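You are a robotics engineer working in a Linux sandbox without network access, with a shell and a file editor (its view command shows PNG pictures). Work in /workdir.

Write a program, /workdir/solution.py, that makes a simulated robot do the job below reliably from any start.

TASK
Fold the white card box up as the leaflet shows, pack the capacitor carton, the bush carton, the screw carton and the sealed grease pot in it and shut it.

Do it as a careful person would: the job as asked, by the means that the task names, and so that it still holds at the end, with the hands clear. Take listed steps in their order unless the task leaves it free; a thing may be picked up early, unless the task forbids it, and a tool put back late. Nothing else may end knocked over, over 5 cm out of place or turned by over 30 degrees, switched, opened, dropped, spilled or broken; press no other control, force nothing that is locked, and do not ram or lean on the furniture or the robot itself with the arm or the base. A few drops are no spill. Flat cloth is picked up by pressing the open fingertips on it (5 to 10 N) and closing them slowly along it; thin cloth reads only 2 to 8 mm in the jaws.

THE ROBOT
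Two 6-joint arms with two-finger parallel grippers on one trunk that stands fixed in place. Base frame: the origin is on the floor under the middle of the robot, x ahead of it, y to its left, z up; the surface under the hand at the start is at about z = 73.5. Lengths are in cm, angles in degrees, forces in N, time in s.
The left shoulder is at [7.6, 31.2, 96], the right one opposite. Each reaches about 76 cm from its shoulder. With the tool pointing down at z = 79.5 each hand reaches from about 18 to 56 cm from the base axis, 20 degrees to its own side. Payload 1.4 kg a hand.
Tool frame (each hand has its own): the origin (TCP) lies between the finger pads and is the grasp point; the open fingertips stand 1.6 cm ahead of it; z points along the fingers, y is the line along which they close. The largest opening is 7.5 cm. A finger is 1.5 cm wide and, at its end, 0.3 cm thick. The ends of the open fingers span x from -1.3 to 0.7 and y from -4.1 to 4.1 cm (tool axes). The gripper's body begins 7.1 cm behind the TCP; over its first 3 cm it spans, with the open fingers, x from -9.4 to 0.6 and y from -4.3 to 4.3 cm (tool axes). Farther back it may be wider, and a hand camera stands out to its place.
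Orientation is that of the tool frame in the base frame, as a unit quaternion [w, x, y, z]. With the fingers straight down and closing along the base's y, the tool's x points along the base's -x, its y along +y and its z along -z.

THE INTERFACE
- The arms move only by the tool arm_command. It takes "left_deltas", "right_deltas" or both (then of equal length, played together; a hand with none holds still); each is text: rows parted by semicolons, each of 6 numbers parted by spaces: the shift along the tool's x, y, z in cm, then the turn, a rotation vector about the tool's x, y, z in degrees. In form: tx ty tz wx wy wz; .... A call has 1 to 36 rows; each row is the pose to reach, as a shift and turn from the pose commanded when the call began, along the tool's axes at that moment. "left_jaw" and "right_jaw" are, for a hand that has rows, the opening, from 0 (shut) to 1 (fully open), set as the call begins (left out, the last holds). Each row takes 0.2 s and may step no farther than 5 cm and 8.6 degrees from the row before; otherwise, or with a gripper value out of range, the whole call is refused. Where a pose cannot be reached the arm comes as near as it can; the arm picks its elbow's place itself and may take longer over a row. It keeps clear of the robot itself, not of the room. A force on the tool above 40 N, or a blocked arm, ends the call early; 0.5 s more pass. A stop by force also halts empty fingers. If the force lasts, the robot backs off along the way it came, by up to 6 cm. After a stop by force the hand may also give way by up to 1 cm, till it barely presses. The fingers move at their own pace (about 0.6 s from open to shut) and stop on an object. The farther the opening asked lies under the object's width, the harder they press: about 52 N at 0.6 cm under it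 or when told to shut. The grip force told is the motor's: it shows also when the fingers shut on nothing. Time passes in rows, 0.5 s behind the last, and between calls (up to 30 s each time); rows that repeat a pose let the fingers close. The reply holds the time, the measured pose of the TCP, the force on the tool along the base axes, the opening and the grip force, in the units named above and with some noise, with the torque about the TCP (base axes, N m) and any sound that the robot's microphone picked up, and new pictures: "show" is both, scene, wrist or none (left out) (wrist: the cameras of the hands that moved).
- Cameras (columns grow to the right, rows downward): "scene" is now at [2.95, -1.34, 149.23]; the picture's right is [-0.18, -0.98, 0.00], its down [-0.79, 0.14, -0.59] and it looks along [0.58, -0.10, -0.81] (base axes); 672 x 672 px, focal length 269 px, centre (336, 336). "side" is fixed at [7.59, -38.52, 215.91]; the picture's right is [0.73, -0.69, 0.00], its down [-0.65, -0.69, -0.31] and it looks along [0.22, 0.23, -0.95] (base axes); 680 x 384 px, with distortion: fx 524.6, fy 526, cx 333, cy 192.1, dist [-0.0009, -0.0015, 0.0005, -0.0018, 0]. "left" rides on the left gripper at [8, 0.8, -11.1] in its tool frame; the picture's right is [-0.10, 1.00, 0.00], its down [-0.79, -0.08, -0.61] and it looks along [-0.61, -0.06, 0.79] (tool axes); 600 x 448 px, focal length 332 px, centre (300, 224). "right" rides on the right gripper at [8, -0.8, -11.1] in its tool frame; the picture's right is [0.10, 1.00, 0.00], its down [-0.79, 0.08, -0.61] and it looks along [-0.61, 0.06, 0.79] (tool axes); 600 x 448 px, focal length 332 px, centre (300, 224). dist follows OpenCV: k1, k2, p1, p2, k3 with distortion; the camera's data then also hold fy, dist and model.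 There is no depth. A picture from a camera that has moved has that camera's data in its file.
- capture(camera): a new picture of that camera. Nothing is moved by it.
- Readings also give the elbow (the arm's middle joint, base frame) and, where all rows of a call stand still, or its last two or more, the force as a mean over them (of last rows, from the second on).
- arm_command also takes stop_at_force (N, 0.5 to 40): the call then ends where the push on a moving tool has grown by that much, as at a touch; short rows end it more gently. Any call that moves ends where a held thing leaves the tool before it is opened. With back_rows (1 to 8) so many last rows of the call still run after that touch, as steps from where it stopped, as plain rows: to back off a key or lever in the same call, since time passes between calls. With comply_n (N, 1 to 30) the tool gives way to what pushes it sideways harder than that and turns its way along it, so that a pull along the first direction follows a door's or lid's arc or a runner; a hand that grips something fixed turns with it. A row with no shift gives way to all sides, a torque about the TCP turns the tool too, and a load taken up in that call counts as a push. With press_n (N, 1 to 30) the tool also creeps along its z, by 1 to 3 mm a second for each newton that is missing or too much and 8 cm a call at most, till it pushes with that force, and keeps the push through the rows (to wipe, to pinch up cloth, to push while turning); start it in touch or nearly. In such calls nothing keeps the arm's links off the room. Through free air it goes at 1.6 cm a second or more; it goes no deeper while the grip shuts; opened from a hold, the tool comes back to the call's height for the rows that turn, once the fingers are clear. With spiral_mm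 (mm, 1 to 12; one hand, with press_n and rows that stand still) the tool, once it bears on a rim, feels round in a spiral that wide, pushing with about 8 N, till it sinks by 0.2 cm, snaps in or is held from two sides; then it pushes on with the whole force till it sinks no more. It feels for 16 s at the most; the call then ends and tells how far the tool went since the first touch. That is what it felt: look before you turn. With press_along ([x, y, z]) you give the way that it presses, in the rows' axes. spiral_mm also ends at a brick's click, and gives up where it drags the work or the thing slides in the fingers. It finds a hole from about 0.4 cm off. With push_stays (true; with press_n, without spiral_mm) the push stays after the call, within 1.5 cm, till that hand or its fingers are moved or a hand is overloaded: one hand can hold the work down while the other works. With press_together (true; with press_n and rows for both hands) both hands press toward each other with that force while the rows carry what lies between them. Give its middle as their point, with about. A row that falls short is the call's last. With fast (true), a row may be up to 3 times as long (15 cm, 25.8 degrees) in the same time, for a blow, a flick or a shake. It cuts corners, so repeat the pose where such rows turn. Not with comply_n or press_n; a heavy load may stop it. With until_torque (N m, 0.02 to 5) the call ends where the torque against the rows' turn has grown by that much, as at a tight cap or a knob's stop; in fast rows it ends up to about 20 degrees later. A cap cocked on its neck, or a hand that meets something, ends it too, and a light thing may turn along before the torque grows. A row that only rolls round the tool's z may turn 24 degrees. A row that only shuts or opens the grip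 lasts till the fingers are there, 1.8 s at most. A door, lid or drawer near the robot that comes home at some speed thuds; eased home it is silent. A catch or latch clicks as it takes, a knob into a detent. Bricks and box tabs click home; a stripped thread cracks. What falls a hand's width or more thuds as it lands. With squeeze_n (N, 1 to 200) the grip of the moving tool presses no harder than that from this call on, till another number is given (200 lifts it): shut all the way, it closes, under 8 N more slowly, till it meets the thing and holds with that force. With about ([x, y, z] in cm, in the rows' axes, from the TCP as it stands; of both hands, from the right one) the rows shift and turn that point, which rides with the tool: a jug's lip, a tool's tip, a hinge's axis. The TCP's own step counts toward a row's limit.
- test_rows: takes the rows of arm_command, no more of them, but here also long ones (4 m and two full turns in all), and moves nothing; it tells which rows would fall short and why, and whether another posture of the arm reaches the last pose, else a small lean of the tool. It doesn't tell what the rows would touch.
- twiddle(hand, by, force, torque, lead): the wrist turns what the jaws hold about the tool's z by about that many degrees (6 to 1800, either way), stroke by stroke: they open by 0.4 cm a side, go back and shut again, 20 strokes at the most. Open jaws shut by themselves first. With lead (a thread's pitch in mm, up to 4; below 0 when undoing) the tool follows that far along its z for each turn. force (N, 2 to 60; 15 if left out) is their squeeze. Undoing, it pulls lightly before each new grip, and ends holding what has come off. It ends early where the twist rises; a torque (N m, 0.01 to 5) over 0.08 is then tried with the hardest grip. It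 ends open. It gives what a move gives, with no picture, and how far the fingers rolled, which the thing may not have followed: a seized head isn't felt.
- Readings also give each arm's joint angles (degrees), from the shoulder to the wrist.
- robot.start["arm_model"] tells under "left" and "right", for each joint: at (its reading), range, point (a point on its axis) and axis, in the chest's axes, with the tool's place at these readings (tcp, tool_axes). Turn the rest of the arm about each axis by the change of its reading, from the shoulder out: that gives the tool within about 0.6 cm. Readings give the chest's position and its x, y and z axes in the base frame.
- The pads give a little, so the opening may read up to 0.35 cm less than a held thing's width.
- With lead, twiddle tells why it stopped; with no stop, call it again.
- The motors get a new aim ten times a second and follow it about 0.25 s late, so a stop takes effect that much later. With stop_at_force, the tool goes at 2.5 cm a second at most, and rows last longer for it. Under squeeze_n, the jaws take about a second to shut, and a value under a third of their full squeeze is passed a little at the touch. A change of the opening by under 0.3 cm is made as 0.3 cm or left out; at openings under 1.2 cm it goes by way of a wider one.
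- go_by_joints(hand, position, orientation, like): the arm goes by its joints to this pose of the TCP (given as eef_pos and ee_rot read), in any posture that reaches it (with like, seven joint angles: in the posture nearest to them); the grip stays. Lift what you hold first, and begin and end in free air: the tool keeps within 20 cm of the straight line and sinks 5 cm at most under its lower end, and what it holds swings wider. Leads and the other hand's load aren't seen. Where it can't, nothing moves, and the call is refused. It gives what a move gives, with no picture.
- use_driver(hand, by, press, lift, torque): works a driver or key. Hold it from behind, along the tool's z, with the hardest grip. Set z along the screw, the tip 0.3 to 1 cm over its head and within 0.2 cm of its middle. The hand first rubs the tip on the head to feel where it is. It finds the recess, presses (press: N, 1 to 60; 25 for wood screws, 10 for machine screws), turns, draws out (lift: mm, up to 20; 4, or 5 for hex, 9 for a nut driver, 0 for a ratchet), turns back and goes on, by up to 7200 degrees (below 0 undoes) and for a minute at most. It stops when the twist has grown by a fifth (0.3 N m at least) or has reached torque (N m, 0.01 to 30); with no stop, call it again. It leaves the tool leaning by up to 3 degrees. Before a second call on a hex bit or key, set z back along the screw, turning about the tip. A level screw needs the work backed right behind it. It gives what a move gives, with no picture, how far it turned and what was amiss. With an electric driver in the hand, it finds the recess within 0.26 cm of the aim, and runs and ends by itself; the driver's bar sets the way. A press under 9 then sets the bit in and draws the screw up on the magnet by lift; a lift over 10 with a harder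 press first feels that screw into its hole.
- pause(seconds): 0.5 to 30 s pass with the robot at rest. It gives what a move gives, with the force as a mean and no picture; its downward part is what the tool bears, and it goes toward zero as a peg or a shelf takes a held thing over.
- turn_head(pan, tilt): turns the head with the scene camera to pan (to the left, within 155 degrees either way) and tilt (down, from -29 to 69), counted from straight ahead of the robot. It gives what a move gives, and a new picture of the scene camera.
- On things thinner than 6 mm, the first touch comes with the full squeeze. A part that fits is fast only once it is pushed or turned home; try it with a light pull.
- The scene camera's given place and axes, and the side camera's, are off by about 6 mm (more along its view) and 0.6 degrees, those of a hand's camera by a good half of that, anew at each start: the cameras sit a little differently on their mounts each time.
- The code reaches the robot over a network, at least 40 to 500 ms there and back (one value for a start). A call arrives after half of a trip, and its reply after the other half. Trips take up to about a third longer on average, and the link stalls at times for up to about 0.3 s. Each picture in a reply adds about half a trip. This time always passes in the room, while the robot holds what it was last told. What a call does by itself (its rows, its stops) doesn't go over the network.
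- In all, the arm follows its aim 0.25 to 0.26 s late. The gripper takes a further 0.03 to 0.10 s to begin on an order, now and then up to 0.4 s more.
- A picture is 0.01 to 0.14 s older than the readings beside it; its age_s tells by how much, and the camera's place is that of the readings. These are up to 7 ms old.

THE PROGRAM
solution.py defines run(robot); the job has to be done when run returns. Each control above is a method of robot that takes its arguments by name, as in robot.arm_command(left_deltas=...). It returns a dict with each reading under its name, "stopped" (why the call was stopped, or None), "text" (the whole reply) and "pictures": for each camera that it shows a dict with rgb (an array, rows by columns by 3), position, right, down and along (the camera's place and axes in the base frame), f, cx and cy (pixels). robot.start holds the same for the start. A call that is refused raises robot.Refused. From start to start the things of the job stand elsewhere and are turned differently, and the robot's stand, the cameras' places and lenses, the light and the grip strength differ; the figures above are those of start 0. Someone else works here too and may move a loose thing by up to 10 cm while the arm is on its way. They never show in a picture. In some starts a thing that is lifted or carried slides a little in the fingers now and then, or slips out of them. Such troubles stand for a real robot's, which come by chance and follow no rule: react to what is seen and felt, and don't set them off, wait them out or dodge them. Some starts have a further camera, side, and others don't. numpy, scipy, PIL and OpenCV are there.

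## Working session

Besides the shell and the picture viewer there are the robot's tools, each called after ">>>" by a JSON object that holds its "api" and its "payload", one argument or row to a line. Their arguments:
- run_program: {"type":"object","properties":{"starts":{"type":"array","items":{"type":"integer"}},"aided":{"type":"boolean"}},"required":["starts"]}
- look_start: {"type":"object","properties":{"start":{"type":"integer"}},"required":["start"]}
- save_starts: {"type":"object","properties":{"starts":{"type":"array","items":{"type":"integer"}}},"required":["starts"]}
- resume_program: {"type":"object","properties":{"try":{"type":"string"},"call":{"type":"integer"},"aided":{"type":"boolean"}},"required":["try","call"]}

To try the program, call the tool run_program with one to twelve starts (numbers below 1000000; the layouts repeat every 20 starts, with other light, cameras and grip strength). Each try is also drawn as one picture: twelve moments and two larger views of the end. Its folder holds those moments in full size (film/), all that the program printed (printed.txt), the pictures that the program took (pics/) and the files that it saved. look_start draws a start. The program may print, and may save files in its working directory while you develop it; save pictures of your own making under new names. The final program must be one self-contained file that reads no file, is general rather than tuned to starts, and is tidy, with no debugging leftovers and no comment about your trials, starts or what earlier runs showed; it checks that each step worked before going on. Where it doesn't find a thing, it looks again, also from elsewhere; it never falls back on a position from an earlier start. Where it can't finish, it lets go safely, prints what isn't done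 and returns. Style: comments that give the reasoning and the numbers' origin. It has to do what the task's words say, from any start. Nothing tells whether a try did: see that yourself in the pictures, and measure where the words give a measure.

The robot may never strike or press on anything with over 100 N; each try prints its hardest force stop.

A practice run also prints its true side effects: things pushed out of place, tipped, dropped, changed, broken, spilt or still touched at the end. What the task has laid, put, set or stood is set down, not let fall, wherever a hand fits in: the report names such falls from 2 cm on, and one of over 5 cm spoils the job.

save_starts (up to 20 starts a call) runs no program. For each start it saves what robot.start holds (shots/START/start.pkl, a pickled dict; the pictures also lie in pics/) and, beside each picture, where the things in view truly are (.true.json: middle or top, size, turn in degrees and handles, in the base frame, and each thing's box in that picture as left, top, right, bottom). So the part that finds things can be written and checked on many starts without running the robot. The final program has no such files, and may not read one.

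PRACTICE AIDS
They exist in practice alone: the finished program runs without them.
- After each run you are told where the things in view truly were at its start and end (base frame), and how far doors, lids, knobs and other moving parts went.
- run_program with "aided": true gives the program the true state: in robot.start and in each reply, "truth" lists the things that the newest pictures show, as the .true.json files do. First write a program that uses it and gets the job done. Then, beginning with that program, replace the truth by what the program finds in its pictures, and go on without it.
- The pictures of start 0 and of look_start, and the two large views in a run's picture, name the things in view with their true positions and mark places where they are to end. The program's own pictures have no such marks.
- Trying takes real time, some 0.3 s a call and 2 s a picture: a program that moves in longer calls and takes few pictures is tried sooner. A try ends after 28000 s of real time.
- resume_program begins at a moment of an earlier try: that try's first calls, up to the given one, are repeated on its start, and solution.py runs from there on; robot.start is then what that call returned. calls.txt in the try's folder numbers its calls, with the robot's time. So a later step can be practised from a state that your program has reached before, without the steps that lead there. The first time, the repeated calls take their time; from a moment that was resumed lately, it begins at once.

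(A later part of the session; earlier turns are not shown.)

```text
truly, at the start (base frame, cm): white card box middle [46.7, -27.6, 73.6], turned -171.0 degrees; capacitor carton middle [59.6, 12.2, 75.8], turned -109.0 degrees; white card box inside top [46.7, -27.8, 73.8], turned -171.0 degrees; bush carton middle [51.7, 7.6, 75.7], turned -109.0 degrees; screw carton middle [49.3, 15.9, 75.6], turned -109.0 degrees; sealed grease pot middle [42.2, 10.9, 75.7], turned -109.0 degrees; white card box right front ear middle [33.3, -18.3, 73.6], turned to -0.0 degrees (shut 90.0, open 0.0); white card box right side middle [35.0, -29.4, 73.6], turned to 0.0 degrees (shut 90.0, open 0.0); white card box front wall middle [45.0, -16.4, 73.6], turned to -0.0 degrees (shut 90.0, open 0.0); white card box wall top middle [44.5, -13.5, 73.6], turned to -0.0 degrees (shut 90.0, open 0.0); white card box inner wall middle [44.1, -10.6, 73.6], turned to -0.0 degrees (shut 90.0, open 0.0); white card box right back ear middle [36.7, -40.5, 73.6], turned to 0.0 degrees (shut 90.0, open 0.0); white card box back wall middle [48.4, -38.8, 73.6], turned to -0.0 degrees (shut 90.0, open 0.0); white card box left front ear middle [56.6, -14.7, 73.6], turned to -0.0 degrees (shut 90.0, open 0.0); white card box left side middle [58.4, -25.8, 73.6], turned to 0.0 degrees (shut 90.0, open 0.0); white card box left back ear middle [60.1, -37.0, 73.6], turned to 0.0 degrees (shut 90.0, open 0.0)
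truly, at the end (base frame, cm): white card box middle [38.8, -8.9, 73.6], turned -177.0 degrees; capacitor carton middle [34.8, -6.6, 74.9], turned -71.0 degrees; white card box inside top [38.8, -9.1, 73.8], turned -177.0 degrees; bush carton middle [34.6, -13.0, 74.8], turned -87.0 degrees; screw carton middle [42.8, -6.1, 74.7], turned -87.0 degrees; sealed grease pot middle [42.1, -12.0, 74.9], turned -80.0 degrees; white card box right back ear middle [33.1, -17.6, 76.3], turned to 89.6 degrees (shut 90.0, open 0.0); white card box back wall middle [39.4, -17.7, 76.3], turned to 87.5 degrees (shut 90.0, open 0.0); white card box left back ear middle [45.6, -16.9, 76.3], turned to 89.6 degrees (shut 90.0, open 0.0); white card box right lid wing middle [30.1, -9.8, 77.0], turned to 87.9 degrees (shut 90.0, open 0.0); white card box lid middle [38.9, -9.7, 79.1], turned to 91.4 degrees (shut 90.0, open 0.0); white card box right side middle [29.7, -9.5, 76.3], turned to 89.2 degrees (shut 90.0, open 0.0)
truly, parts that move: white card box right front ear turns from 90 (shut) to 0 (open) degrees: -0 at the start, -15.2 to 168.9 on the way, 89.6 at the end; white card box right side turns from 90 (shut) to 0 (open) degrees: 0 at the start, 0 to 142.1 on the way, 89.2 at the end; white card box front wall turns from 90 (shut) to 0 (open) degrees: -0 at the start, -0.3 to 90.6 on the way, 89.6 at the end; white card box wall top turns from 90 (shut) to 0 (open) degrees: -0 at the start, -0.1 to 81.2 on the way, 77.5 at the end; white card box inner wall turns from 90 (shut) to 0 (open) degrees: -0 at the start, -0 to 125.3 on the way, 101.5 at the end; white card box right back ear turns from 90 (shut) to 0 (open) degrees: 0 at the start, -15.1 to 170 on the way,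 89.6 at the end; white card box back wall turns from 90 (shut) to 0 (open) degrees: -0 at the start, -1.2 to 90.5 on the way, 87.5 at the end; white card box left front ear turns from 90 (shut) to 0 (open) degrees: -0 at the start, -25.3 to 163 on the way, 89.6 at the end
The box is folded, packed and shut.

start 207: the program ran to its end; ended at 1600 s after 748 calls; force stops 0; side effects: none; picture: runs/103_start207/film.png
truly, at the start (base frame, cm): white card box middle [45.7, -11.3, 73.6], turned -168.0 degrees; capacitor carton middle [35.4, 13.9, 75.8], turned 93.0 degrees; white card box inside top [45.8, -11.5, 73.8], turned -168.0 degrees; bush carton middle [41.1, 21.1, 75.7], turned 93.0 degrees; screw carton middle [46.4, 14.4, 75.6], turned 93.0 degrees; sealed grease pot middle [51.1, 21.6, 75.7], turned 93.0 degrees; white card box right side middle [34.2, -13.8, 73.6], turned to 0.0 degrees (shut 90.0, open 0.0); spares board middle [42.8, 17.7, 74.1], turned 93.0 degrees; white card box right front ear middle [31.8, -2.8, 73.6], turned to -0.0 degrees (shut 90.0, open 0.0); white card box right back ear middle [36.6, -24.8, 73.6], turned to 0.0 degrees (shut 90.0, open 0.0); white card box front wall middle [43.3, -0.3, 73.6], turned to -0.0 degrees (shut 90.0, open 0.0); white card box inner wall middle [42.1, 5.5, 73.6], turned to -0.0 degrees (shut 90.0, open 0.0); white card box wall top middle [42.7, 2.7, 73.6], turned to -0.0 degrees (shut 90.0, open 0.0); white card box back wall middle [48.1, -22.4, 73.6], turned to -0.0 degrees (shut 90.0, open 0.0); white card box left side middle [57.3, -8.8, 73.6], turned to 0.0 degrees (shut 90.0, open 0.0); white card box left front ear middle [54.9, 2.2, 73.6], turned to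 -0.0 degrees (shut 90.0, open 0.0)
truly, at the end (base frame, cm): white card box middle [39.2, -8.2, 73.6], turned -177.0 degrees; capacitor carton middle [35.2, -5.9, 74.9], turned 154.0 degrees; white card box inside top [39.2, -8.4, 73.8], turned -177.0 degrees; bush carton middle [35.5, -12.8, 74.8], turned 168.0 degrees; screw carton middle [43.1, -5.5, 74.7], turned 93.0 degrees; sealed grease pot middle [42.6, -11.5, 74.9], turned 45.0 degrees; white card box right back ear middle [33.4, -16.9, 76.3], turned to 89.6 degrees (shut 90.0, open 0.0); white card box back wall middle [39.7, -17.0, 76.3], turned to 87.6 degrees (shut 90.0, open 0.0); spares board middle [42.8, 17.7, 74.1], turned 93.0 degrees; white card box left back ear middle [45.9, -16.2, 76.3], turned to 89.5 degrees (shut 90.0, open 0.0); white card box right lid wing middle [30.4, -9.1, 77.0], turned to 88.5 degrees (shut 90.0, open 0.0)
truly, parts that move: white card box right side turns from 90 (shut) to 0 (open) degrees: 0 at the start, 0 to 140.7 on the way, 89.2 at the end; white card box right front ear turns from 90 (shut) to 0 (open) degrees: -0 at the start, -12.1 to 166.2 on the way, 89.6 at the end; white card box right back ear turns from 90 (shut) to 0 (open) degrees: 0 at the start, -12 to 167.7 on the way, 89.6 at the end; white card box front wall turns from 90 (shut) to 0 (open) degrees: -0 at the start, -0.1 to 90.6 on the way, 89.6 at the end; white card box inner wall turns from 90 (shut) to 0 (open) degrees: -0 at the start, -0 to 125.3 on the way, 102.2 at the end; white card box wall top turns from 90 (shut) to 0 (open) degrees: -0 at the start, -0.1 to 80.4 on the way, 76.8 at the end; white card box back wall turns from 90 (shut) to 0 (open) degrees: -0 at the start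, -1.7 to 90.5 on the way, 87.6 at the end; white card box left side turns from 90 (shut) to 0 (open) degrees: 0 at the start, 0 to 147.3 on the way, 89.2 at the end
The box is folded, packed and shut.

start 208: the program ran to its end; ended at 1394 s after 736 calls; force stops 0; side effects: none; picture: runs/103_start208/film.png
truly, at the start (base frame, cm): white card box middle [40.6, -18.4, 73.6], turned -178.0 degrees; capacitor carton middle [55.3, 15.7, 75.8], turned -123.0 degrees; white card box inside top [40.6, -18.6, 73.8], turned -178.0 degrees; bush carton middle [46.4, 13.2, 75.7], turned -123.0 degrees; screw carton middle [46.1, 21.8, 75.6], turned -123.0 degrees; sealed grease pot middle [38.1, 18.7, 75.7], turned -123.0 degrees; white card box right front ear middle [28.4, -7.6, 73.6], turned to -0.0 degrees (shut 90.0, open 0.0); white card box right side middle [28.8, -18.9, 73.6], turned to -0.0 degrees (shut 90.0, open 0.0); white card box front wall middle [40.2, -7.1, 73.6], turned to -0.0 degrees (shut 90.0, open 0.0); white card box wall top middle [40.1, -4.1, 73.6], turned to -0.0 degrees (shut 90.0, open 0.0); white card box inner wall middle [40.0, -1.2, 73.6], turned to -0.0 degrees (shut 90.0, open 0.0); white card box right back ear middle [29.2, -30.1, 73.6], turned to 0.0 degrees (shut 90.0, open 0.0); white card box back wall middle [41.0, -29.8, 73.6], turned to -0.0 degrees (shut 90.0, open 0.0); white card box left front ear middle [52.0, -6.8, 73.6], turned to -0.0 degrees (shut 90.0, open 0.0); white card box left side middle [52.4, -18.0, 73.6], turned to 0.0 degrees (shut 90.0, open 0.0); white card box left back ear middle [52.8, -29.3, 73.6], turned to 0.0 degrees (shut 90.0, open 0.0)
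truly, at the end (base frame, cm): white card box middle [39.1, -9.1, 73.6], turned -177.0 degrees; capacitor carton middle [35.2, -6.7, 74.9], turned 153.0 degrees; white card box inside top [39.2, -9.3, 73.8], turned -177.0 degrees; bush carton middle [35.2, -13.5, 74.8], turned -12.0 degrees; screw carton middle [43.2, -6.0, 74.7], turned 94.0 degrees; sealed grease pot middle [42.4, -12.4, 74.9], turned -103.0 degrees; white card box right back ear middle [33.3, -17.8, 76.3], turned to 89.7 degrees (shut 90.0, open 0.0); white card box back wall middle [39.6, -17.9, 76.3], turned to 87.6 degrees (shut 90.0, open 0.0); white card box left back ear middle [45.8, -17.1, 76.3], turned to 89.7 degrees (shut 90.0, open 0.0); white card box right lid wing middle [30.4, -9.9, 76.9], turned to 89.3 degrees (shut 90.0, open 0.0); spares board middle [47.1, 16.9, 74.1], turned -123.0 degrees; white card box lid middle [39.2, -9.8, 79.0], turned to 92.2 degrees (shut 90.0, open 0.0); white card box right side middle [30.0, -9.6, 76.3], turned to 89.3 degrees (shut 90.0, open 0.0)
truly, parts that move: white card box right front ear turns from 90 (shut) to 0 (open) degrees: -0 at the start, -23.5 to 164.4 on the way, 89.6 at the end; white card box right side turns from 90 (shut) to 0 (open) degrees: -0 at the start, -0 to 146.7 on the way, 89.3 at the end; white card box front wall turns from 90 (shut) to 0 (open) degrees: -0 at the start, -0.1 to 90.6 on the way, 89.6 at the end; white card box wall top turns from 90 (shut) to 0 (open) degrees: -0 at the start, -0.5 to 80.3 on the way, 76.9 at the end; white card box inner wall turns from 90 (shut) to 0 (open) degrees: -0 at the start, -0 to 124.9 on the way, 102.1 at the end; white card box right back ear turns from 90 (shut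) to 0 (open) degrees: 0 at the start, -23.6 to 167.8 on the way, 89.7 at the end; white card box back wall turns from 90 (shut) to 0 (open) degrees: -0 at the start, -1.3 to 90.5 on the way, 87.6 at the end; white card box left front ear turns from 90 (shut) to 0 (open) degrees: -0 at the start, -24.5 to 164.6 on the way, 89.6 at the end
The box is folded, packed and shut.

start 209: the program ran to its end; ended at 1303 s after 691 calls; force stops 1, the hardest at 40 N; side effects: none; picture: runs/103_start209/film.png
truly, at the start (base frame, cm): white card box middle [40.3, -24.7, 73.6], turned -142.0 degrees; capacitor carton middle [38.6, 25.1, 75.8], turned 16.0 degrees; white card box inside top [40.5, -24.8, 73.8], turned -142.0 degrees; bush carton middle [47.0, 21.3, 75.7], turned 16.0 degrees; screw carton middle [41.7, 14.6, 75.6], turned 16.0 degrees; sealed grease pot middle [49.8, 11.7, 75.7], turned 16.0 degrees; white card box wall top middle [31.4, -13.4, 73.6], turned to -0.0 degrees (shut 90.0, open 0.0); white card box inner wall middle [29.6, -11.1, 73.6], turned to -0.0 degrees (shut 90.0, open 0.0); white card box front wall middle [33.3, -15.8, 73.6], turned to -0.0 degrees (shut 90.0, open 0.0); white card box right front ear middle [24.1, -23.2, 73.6], turned to -0.0 degrees (shut 90.0, open 0.0); white card box left front ear middle [42.6, -8.5, 73.6], turned to -0.0 degrees (shut 90.0, open 0.0); white card box right side middle [31.1, -32.0, 73.6], turned to 0.0 degrees (shut 90.0, open 0.0); white card box left side middle [49.6, -17.3, 73.6], turned to 0.0 degrees (shut 90.0, open 0.0); white card box back wall middle [47.4, -33.5, 73.6], turned to -0.0 degrees (shut 90.0, open 0.0); white card box right back ear middle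 [38.1, -40.8, 73.6], turned to 0.0 degrees (shut 90.0, open 0.0); white card box left back ear middle [56.6, -26.1, 73.6], turned to 0.0 degrees (shut 90.0, open 0.0)
truly, at the end (base frame, cm): white card box middle [39.1, -8.9, 73.6], turned -178.0 degrees; capacitor carton middle [35.2, -6.4, 74.9], turned -27.0 degrees; bush carton middle [35.1, -13.3, 74.8], turned -13.0 degrees; screw carton middle [43.5, -5.9, 74.7], turned -87.0 degrees; sealed grease pot middle [42.5, -12.1, 74.9], turned -65.0 degrees; white card box right back ear middle [33.2, -17.5, 76.3], turned to 89.7 degrees (shut 90.0, open 0.0); white card box back wall middle [39.5, -17.7, 76.3], turned to 87.6 degrees (shut 90.0, open 0.0); spares board middle [44.1, 18.9, 74.1], turned 16.0 degrees; white card box left back ear middle [45.7, -17.0, 76.3], turned to 89.7 degrees (shut 90.0, open 0.0); white card box right lid wing middle [30.3, -9.7, 77.0], turned to 88.2 degrees (shut 90.0, open 0.0); white card box lid middle [39.1, -9.7, 79.0], turned to 91.9 degrees (shut 90.0, open 0.0)
truly, parts that move: white card box wall top turns from 90 (shut) to 0 (open) degrees: -0 at the start, -1.2 to 79.8 on the way, 76.2 at the end; white card box inner wall turns from 90 (shut) to 0 (open) degrees: -0 at the start, -0 to 124.5 on the way, 102.8 at the end; white card box front wall turns from 90 (shut) to 0 (open) degrees: -0 at the start, -0.4 to 90.6 on the way, 89.6 at the end; white card box right front ear turns from 90 (shut) to 0 (open) degrees: -0 at the start, -17.7 to 167.8 on the way, 89.6 at the end; white card box left front ear turns from 90 (shut) to 0 (open) degrees: -0 at the start, -23.5 to 164.4 on the way, 89.6 at the end; white card box right side turns from 90 (shut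) to 0 (open) degrees: 0 at the start, 0 to 144.8 on the way, 89.2 at the end; white card box left side turns from 90 (shut) to 0 (open) degrees: 0 at the start, 0 to 146.9 on the way, 88.8 at the end; white card box back wall turns from 90 (shut) to 0 (open) degrees: -0 at the start, -1 to 90.5 on the way, 87.6 at the end
The box is folded, packed and shut.

start 210: the program ran to its end; ended at 1384 s after 687 calls; force stops 0; side effects: none; picture: runs/103_start210/film.png
truly, at the start (base frame, cm): white card box middle [36.9, -18.7, 73.6], turned -173.0 degrees; capacitor carton middle [41.2, 9.3, 75.8], turned 152.0 degrees; white card box inside top [37.0, -18.9, 73.8], turned -173.0 degrees; bush carton middle [37.8, 17.8, 75.7], turned 152.0 degrees; screw carton middle [46.4, 19.0, 75.6], turned 152.0 degrees; sealed grease pot middle [42.5, 26.7, 75.7], turned 152.0 degrees; spares board middle [41.6, 17.5, 74.1], turned 152.0 degrees; white card box front wall middle [35.5, -7.5, 73.6], turned to -0.0 degrees (shut 90.0, open 0.0); white card box right side middle [25.2, -20.2, 73.6], turned to 0.0 degrees (shut 90.0, open 0.0); white card box wall top middle [35.1, -4.5, 73.6], turned to -0.0 degrees (shut 90.0, open 0.0); white card box left side middle [48.6, -17.2, 73.6], turned to 0.0 degrees (shut 90.0, open 0.0); white card box back wall middle [38.4, -30.0, 73.6], turned to -0.0 degrees (shut 90.0, open 0.0); white card box right front ear middle [23.8, -9.1, 73.6], turned to -0.0 degrees (shut 90.0, open 0.0); white card box inner wall middle [34.7, -1.6, 73.6], turned to -0.0 degrees (shut 90.0, open 0.0); white card box left front ear middle [47.2, -6.1, 73.6], turned to -0.0 degrees (shut 90.0, open 0.0); white card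 box right back ear middle [26.7, -31.4, 73.6], turned to 0.0 degrees (shut 90.0, open 0.0)
truly, at the end (base frame, cm): white card box middle [39.5, -8.5, 73.6], turned -175.0 degrees; capacitor carton middle [35.4, -6.2, 74.9], turned 155.0 degrees; white card box inside top [39.5, -8.6, 73.8], turned -175.0 degrees; bush carton middle [35.7, -12.9, 74.8], turned 170.0 degrees; screw carton middle [43.7, -5.3, 74.7], turned 95.0 degrees; sealed grease pot middle [43.0, -11.9, 74.9], turned 144.0 degrees; white card box right back ear middle [34.0, -17.3, 76.3], turned to 89.7 degrees (shut 90.0, open 0.0); white card box back wall middle [40.2, -17.2, 76.3], turned to 87.6 degrees (shut 90.0, open 0.0); spares board middle [41.6, 17.5, 74.1], turned 152.0 degrees; white card box left back ear middle [46.4, -16.3, 76.3], turned to 89.7 degrees (shut 90.0, open 0.0); white card box right lid wing middle [30.9, -9.5, 77.0], turned to 89.8 degrees (shut 90.0, open 0.0); white card box right side middle [30.4, -9.2, 76.3], turned to 89.2 degrees (shut 90.0, open 0.0); white card box lid middle [39.6, -9.2, 79.0], turned to 91.9 degrees (shut 90.0, open 0.0)
truly, parts that move: white card box front wall turns from 90 (shut) to 0 (open) degrees: -0 at the start, -0.3 to 90.6 on the way, 89.6 at the end; white card box right side turns from 90 (shut) to 0 (open) degrees: 0 at the start, 0 to 141 on the way, 89.2 at the end; white card box wall top turns from 90 (shut) to 0 (open) degrees: -0 at the start, -0.3 to 81.4 on the way, 77.5 at the end; white card box left side turns from 90 (shut) to 0 (open) degrees: 0 at the start, 0 to 147.9 on the way, 88.8 at the end; white card box back wall turns from 90 (shut) to 0 (open) degrees: -0 at the start, -1.1 to 90.5 on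 the way, 87.6 at the end; white card box right front ear turns from 90 (shut) to 0 (open) degrees: -0 at the start, -10.4 to 166.2 on the way, 89.6 at the end; white card box inner wall turns from 90 (shut) to 0 (open) degrees: -0 at the start, -0 to 124.9 on the way, 101.6 at the end; white card box left front ear turns from 90 (shut) to 0 (open) degrees: -0 at the start, -26.8 to 164.1 on the way, 89.6 at the end
The box is folded, packed and shut.

start 211: the program ran to its end; ended at 1500 s after 738 calls; force stops 0; side effects: none; picture: runs/103_start211/film.png
truly, at the start (base frame, cm): white card box middle [35.3, -17.5, 73.6], turned -168.0 degrees; capacitor carton middle [42.2, 22.7, 75.8], turned 62.0 degrees; white card box inside top [35.3, -17.6, 73.8], turned -168.0 degrees; bush carton middle [50.8, 26.1, 75.7], turned 62.0 degrees; screw carton middle [52.0, 17.6, 75.6], turned 62.0 degrees; sealed grease pot middle [59.7, 21.5, 75.7], turned 62.0 degrees; spares board middle [50.5, 22.3, 74.1], turned 62.0 degrees; white card box right front ear middle [21.4, -8.8, 73.6], turned to -0.0 degrees (shut 90.0, open 0.0); white card box front wall middle [33.0, -6.4, 73.6], turned to -0.0 degrees (shut 90.0, open 0.0); white card box wall top middle [32.4, -3.4, 73.6], turned to -0.0 degrees (shut 90.0, open 0.0); white card box inner wall middle [31.8, -0.6, 73.6], turned to -0.0 degrees (shut 90.0, open 0.0); white card box right side middle [23.7, -19.8, 73.6], turned to 0.0 degrees (shut 90.0, open 0.0); white card box left front ear middle [44.6, -4.1, 73.6], turned to -0.0 degrees (shut 90.0, open 0.0); white card box left side middle [46.8, -15.1, 73.6], turned to 0.0 degrees (shut 90.0, open 0.0); white card box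 right back ear middle [26.0, -30.9, 73.6], turned to 0.0 degrees (shut 90.0, open 0.0); white card box back wall middle [37.5, -28.6, 73.6], turned to -0.0 degrees (shut 90.0, open 0.0)
truly, at the end (base frame, cm): white card box middle [39.2, -9.1, 73.6], turned -177.0 degrees; capacitor carton middle [35.5, -6.8, 74.9], turned -27.0 degrees; white card box inside top [39.2, -9.2, 73.8], turned -177.0 degrees; bush carton middle [35.5, -13.5, 74.8], turned -12.0 degrees; screw carton middle [43.3, -6.4, 74.7], turned 93.0 degrees; sealed grease pot middle [43.2, -13.1, 74.9], turned 30.0 degrees; white card box right back ear middle [33.3, -17.7, 76.3], turned to 89.6 degrees (shut 90.0, open 0.0); white card box back wall middle [39.6, -17.8, 76.3], turned to 87.6 degrees (shut 90.0, open 0.0); white card box left back ear middle [45.8, -17.1, 76.3], turned to 89.5 degrees (shut 90.0, open 0.0); spares board middle [50.5, 22.3, 74.1], turned 62.0 degrees; white card box right lid wing middle [30.5, -9.9, 77.0], turned to 88.7 degrees (shut 90.0, open 0.0); white card box lid middle [39.2, -9.8, 79.0], turned to 91.8 degrees (shut 90.0, open 0.0); white card box right side middle [30.0, -9.5, 76.3], turned to 89.2 degrees (shut 90.0, open 0.0)
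truly, parts that move: white card box right front ear turns from 90 (shut) to 0 (open) degrees: -0 at the start, -20.1 to 162.4 on the way, 89.6 at the end; white card box front wall turns from 90 (shut) to 0 (open) degrees: -0 at the start, -0.2 to 90.6 on the way, 89.6 at the end; white card box wall top turns from 90 (shut) to 0 (open) degrees: -0 at the start, -0.1 to 82.2 on the way, 78.8 at the end; white card box inner wall turns from 90 (shut) to 0 (open) degrees: -0 at the start, -0.1 to 126.2 on the way, 100.3 at the end; white card box right side turns from 90 (shut) to 0 (open) degrees: 0 at the start, 0 to 145.8 on the way, 89.2 at the end; white card box left front ear turns from 90 (shut) to 0 (open) degrees: -0 at the start, -18.3 to 165.2 on the way, 89.6 at the end; white card box left side turns from 90 (shut) to 0 (open) degrees: 0 at the start, 0 to 144.6 on the way, 90.3 at the end; white card box right back ear turns from 90 (shut) to 0 (open) degrees: 0 at the start, -20.2 to 168.6 on the way, 89.6 at the end
The box is folded, packed and shut.
```

```bash
cd /workdir; ls runs | tail -30; ls runs/103_start200; cmp solution.py final.py && echo same; wc -l solution.py
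```

```text
099_start129
099_start130
099_start131
099_start132
100_start133
100_start134
100_start135
100_start136
100_start137
100_start138
100_start139
100_start140
100_start141
100_start142
100_start143
100_start152
101_start139
102_start139
103_start200
103_start201
103_start202
103_start203
103_start204
103_start205
103_start206
103_start207
103_start208
103_start209
103_start210
103_start211
calls.txt
film
film.png
pics
printed.txt
solution.py
same
1998 solution.py
```

View /workdir/runs/103_start200/film.png

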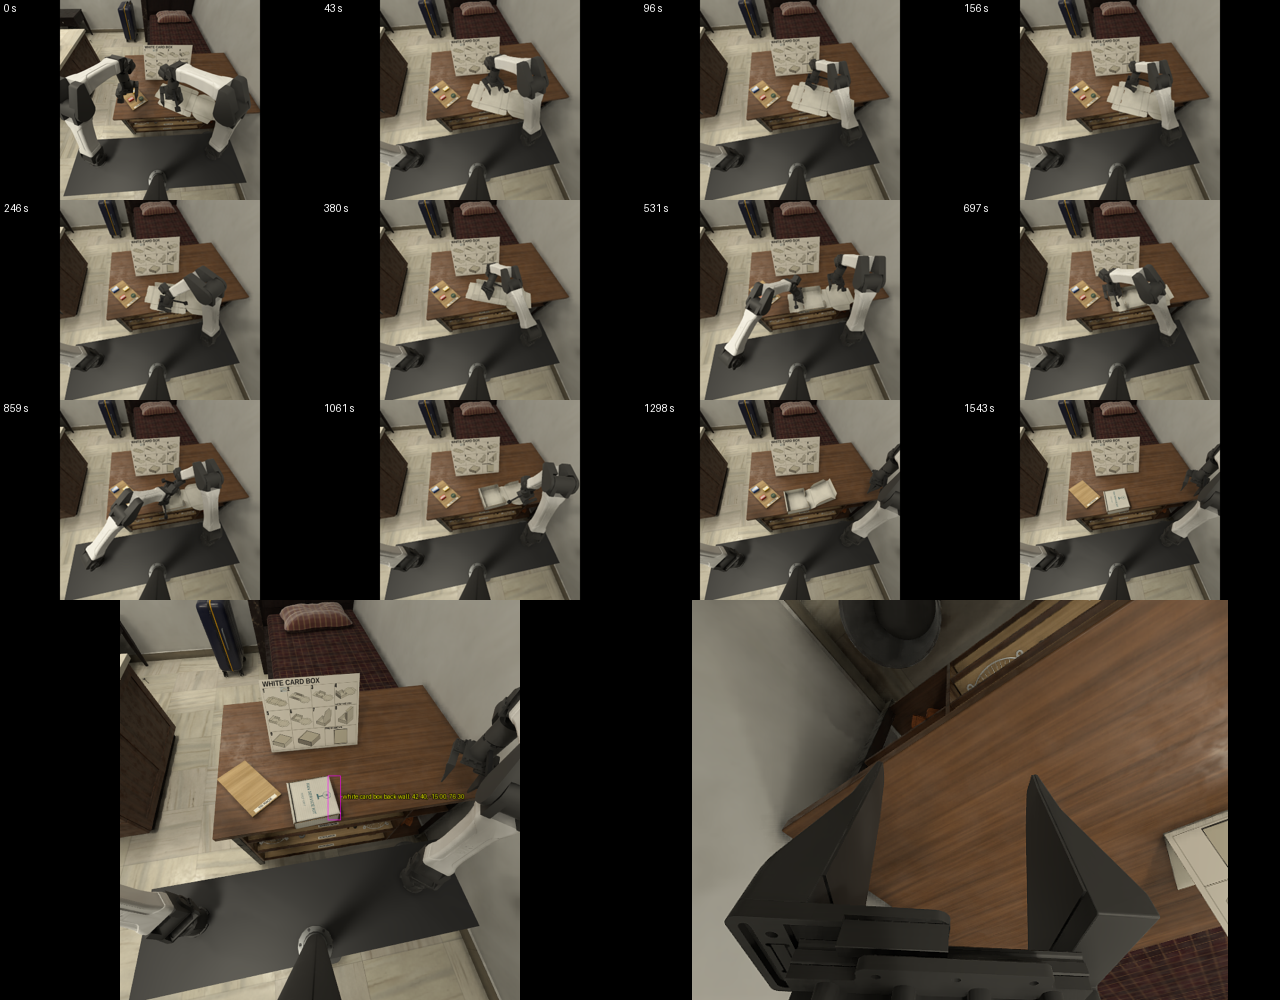

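View /workdir/runs/103_start203/film.png

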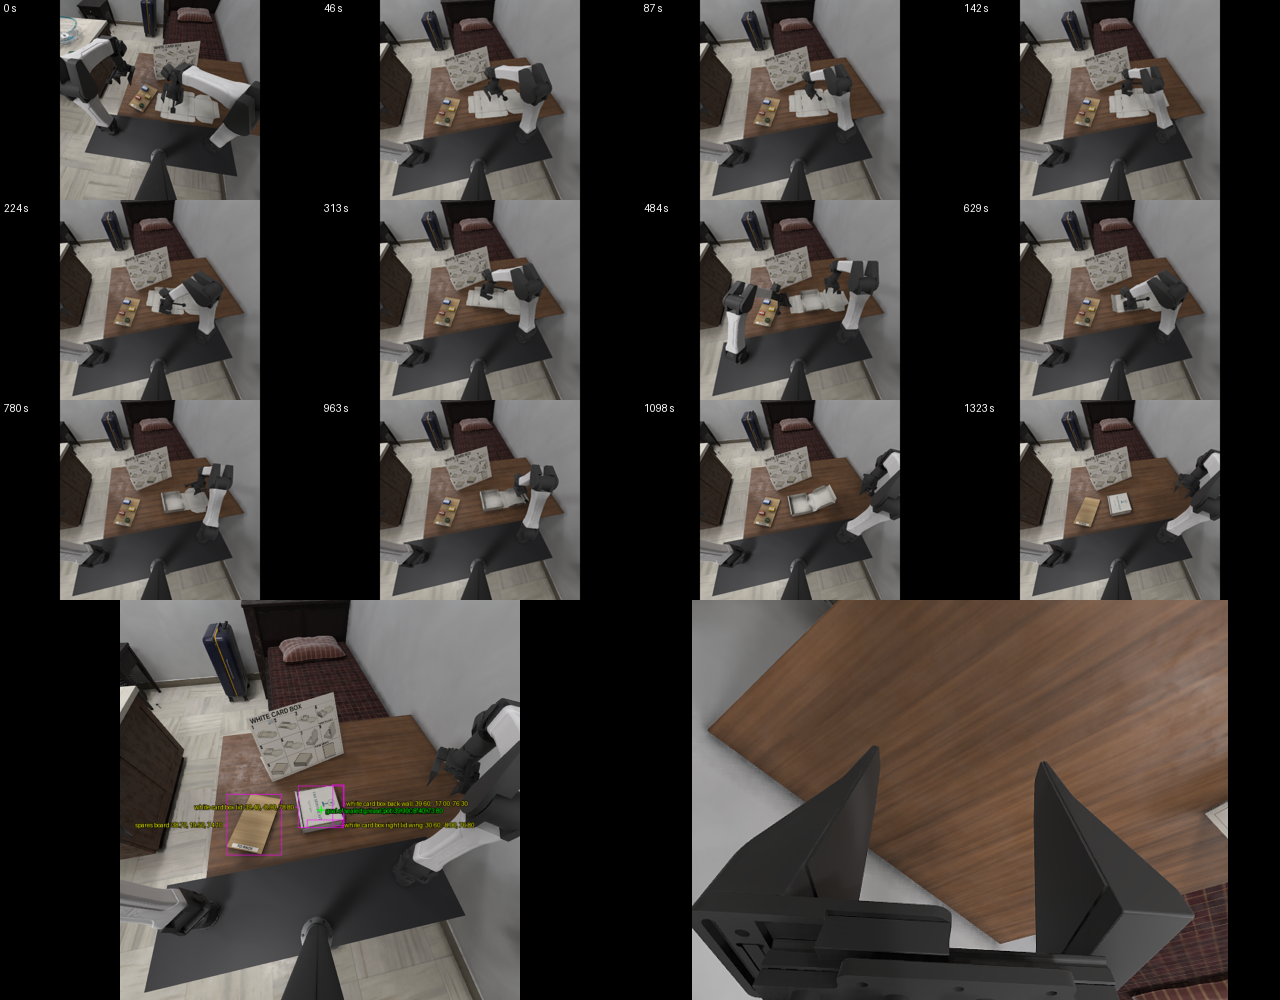

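```bash
cd /workdir; cat runs/103_start200/printed.txt | tail -20; echo; cat runs/103_start203/printed.txt | tail -20; ls runs/103_start203/pics | tail -20; ls runs/103_start203/film
```

```text
The box is folded, packed and shut.

The box is folded, packed and shut.
714_left.json
714_left.png
717_left.json
717_left.png
720_left.json
720_left.png
727_left.json
727_left.png
734_left.json
734_left.png
737_left.json
737_left.png
740_left.json
740_left.png
745_right.json
745_right.png
754_left.json
754_left.png
780_left.json
780_left.png
00_0s.png
01_46s.png
02_87s.png
03_142s.png
04_224s.png
05_313s.png
06_484s.png
07_629s.png
08_780s.png
09_963s.png
10_1098s.png
11_1323s.png
```

```bash
cd /workdir; ls runs/103_start203/pics | grep png | tail -30 | tr '\n' ' '; echo; ls runs/103_start200/pics | grep png | tail -12 | tr '\n' ' '
python3 - <<'E'
from PIL import Image
import glob
a=sorted(glob.glob('runs/103_start203/pics/*.png'))[-12:]
b=sorted(glob.glob('runs/103_start200/pics/*.png'))[-4:]
ims=[Image.open(p).convert('RGB').resize((400,299)) for p in a+b]
W=Image.new('RGB',(1600,299*4))
from PIL import ImageDraw
for i,(im,p) in enumerate(zip(ims,a+b)):
    ImageDraw.Draw(im).text((4,4),p[9:],fill=(255,255,0))
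    W.paste(im,((i%4)*400,(i//4)*299))
W.save('tmp/check_final.png')
E
```

```text
612_right.png 615_right.png 618_right.png 622_right.png 629_right.png 633_left.png 638_right.png 647_right.png 656_scene.png 659_left.png 662_left.png 668_left.png 675_left.png 678_left.png 681_left.png 688_left.png 695_left.png 698_left.png 701_left.png 707_left.png 714_left.png 717_left.png 720_left.png 727_left.png 734_left.png 737_left.png 740_left.png 745_right.png 754_left.png 780_left.png 
763_left.png 769_left.png 776_left.png 779_left.png 782_left.png 789_left.png 796_left.png 799_left.png 802_left.png 807_right.png 816_left.png 842_left.png 
```

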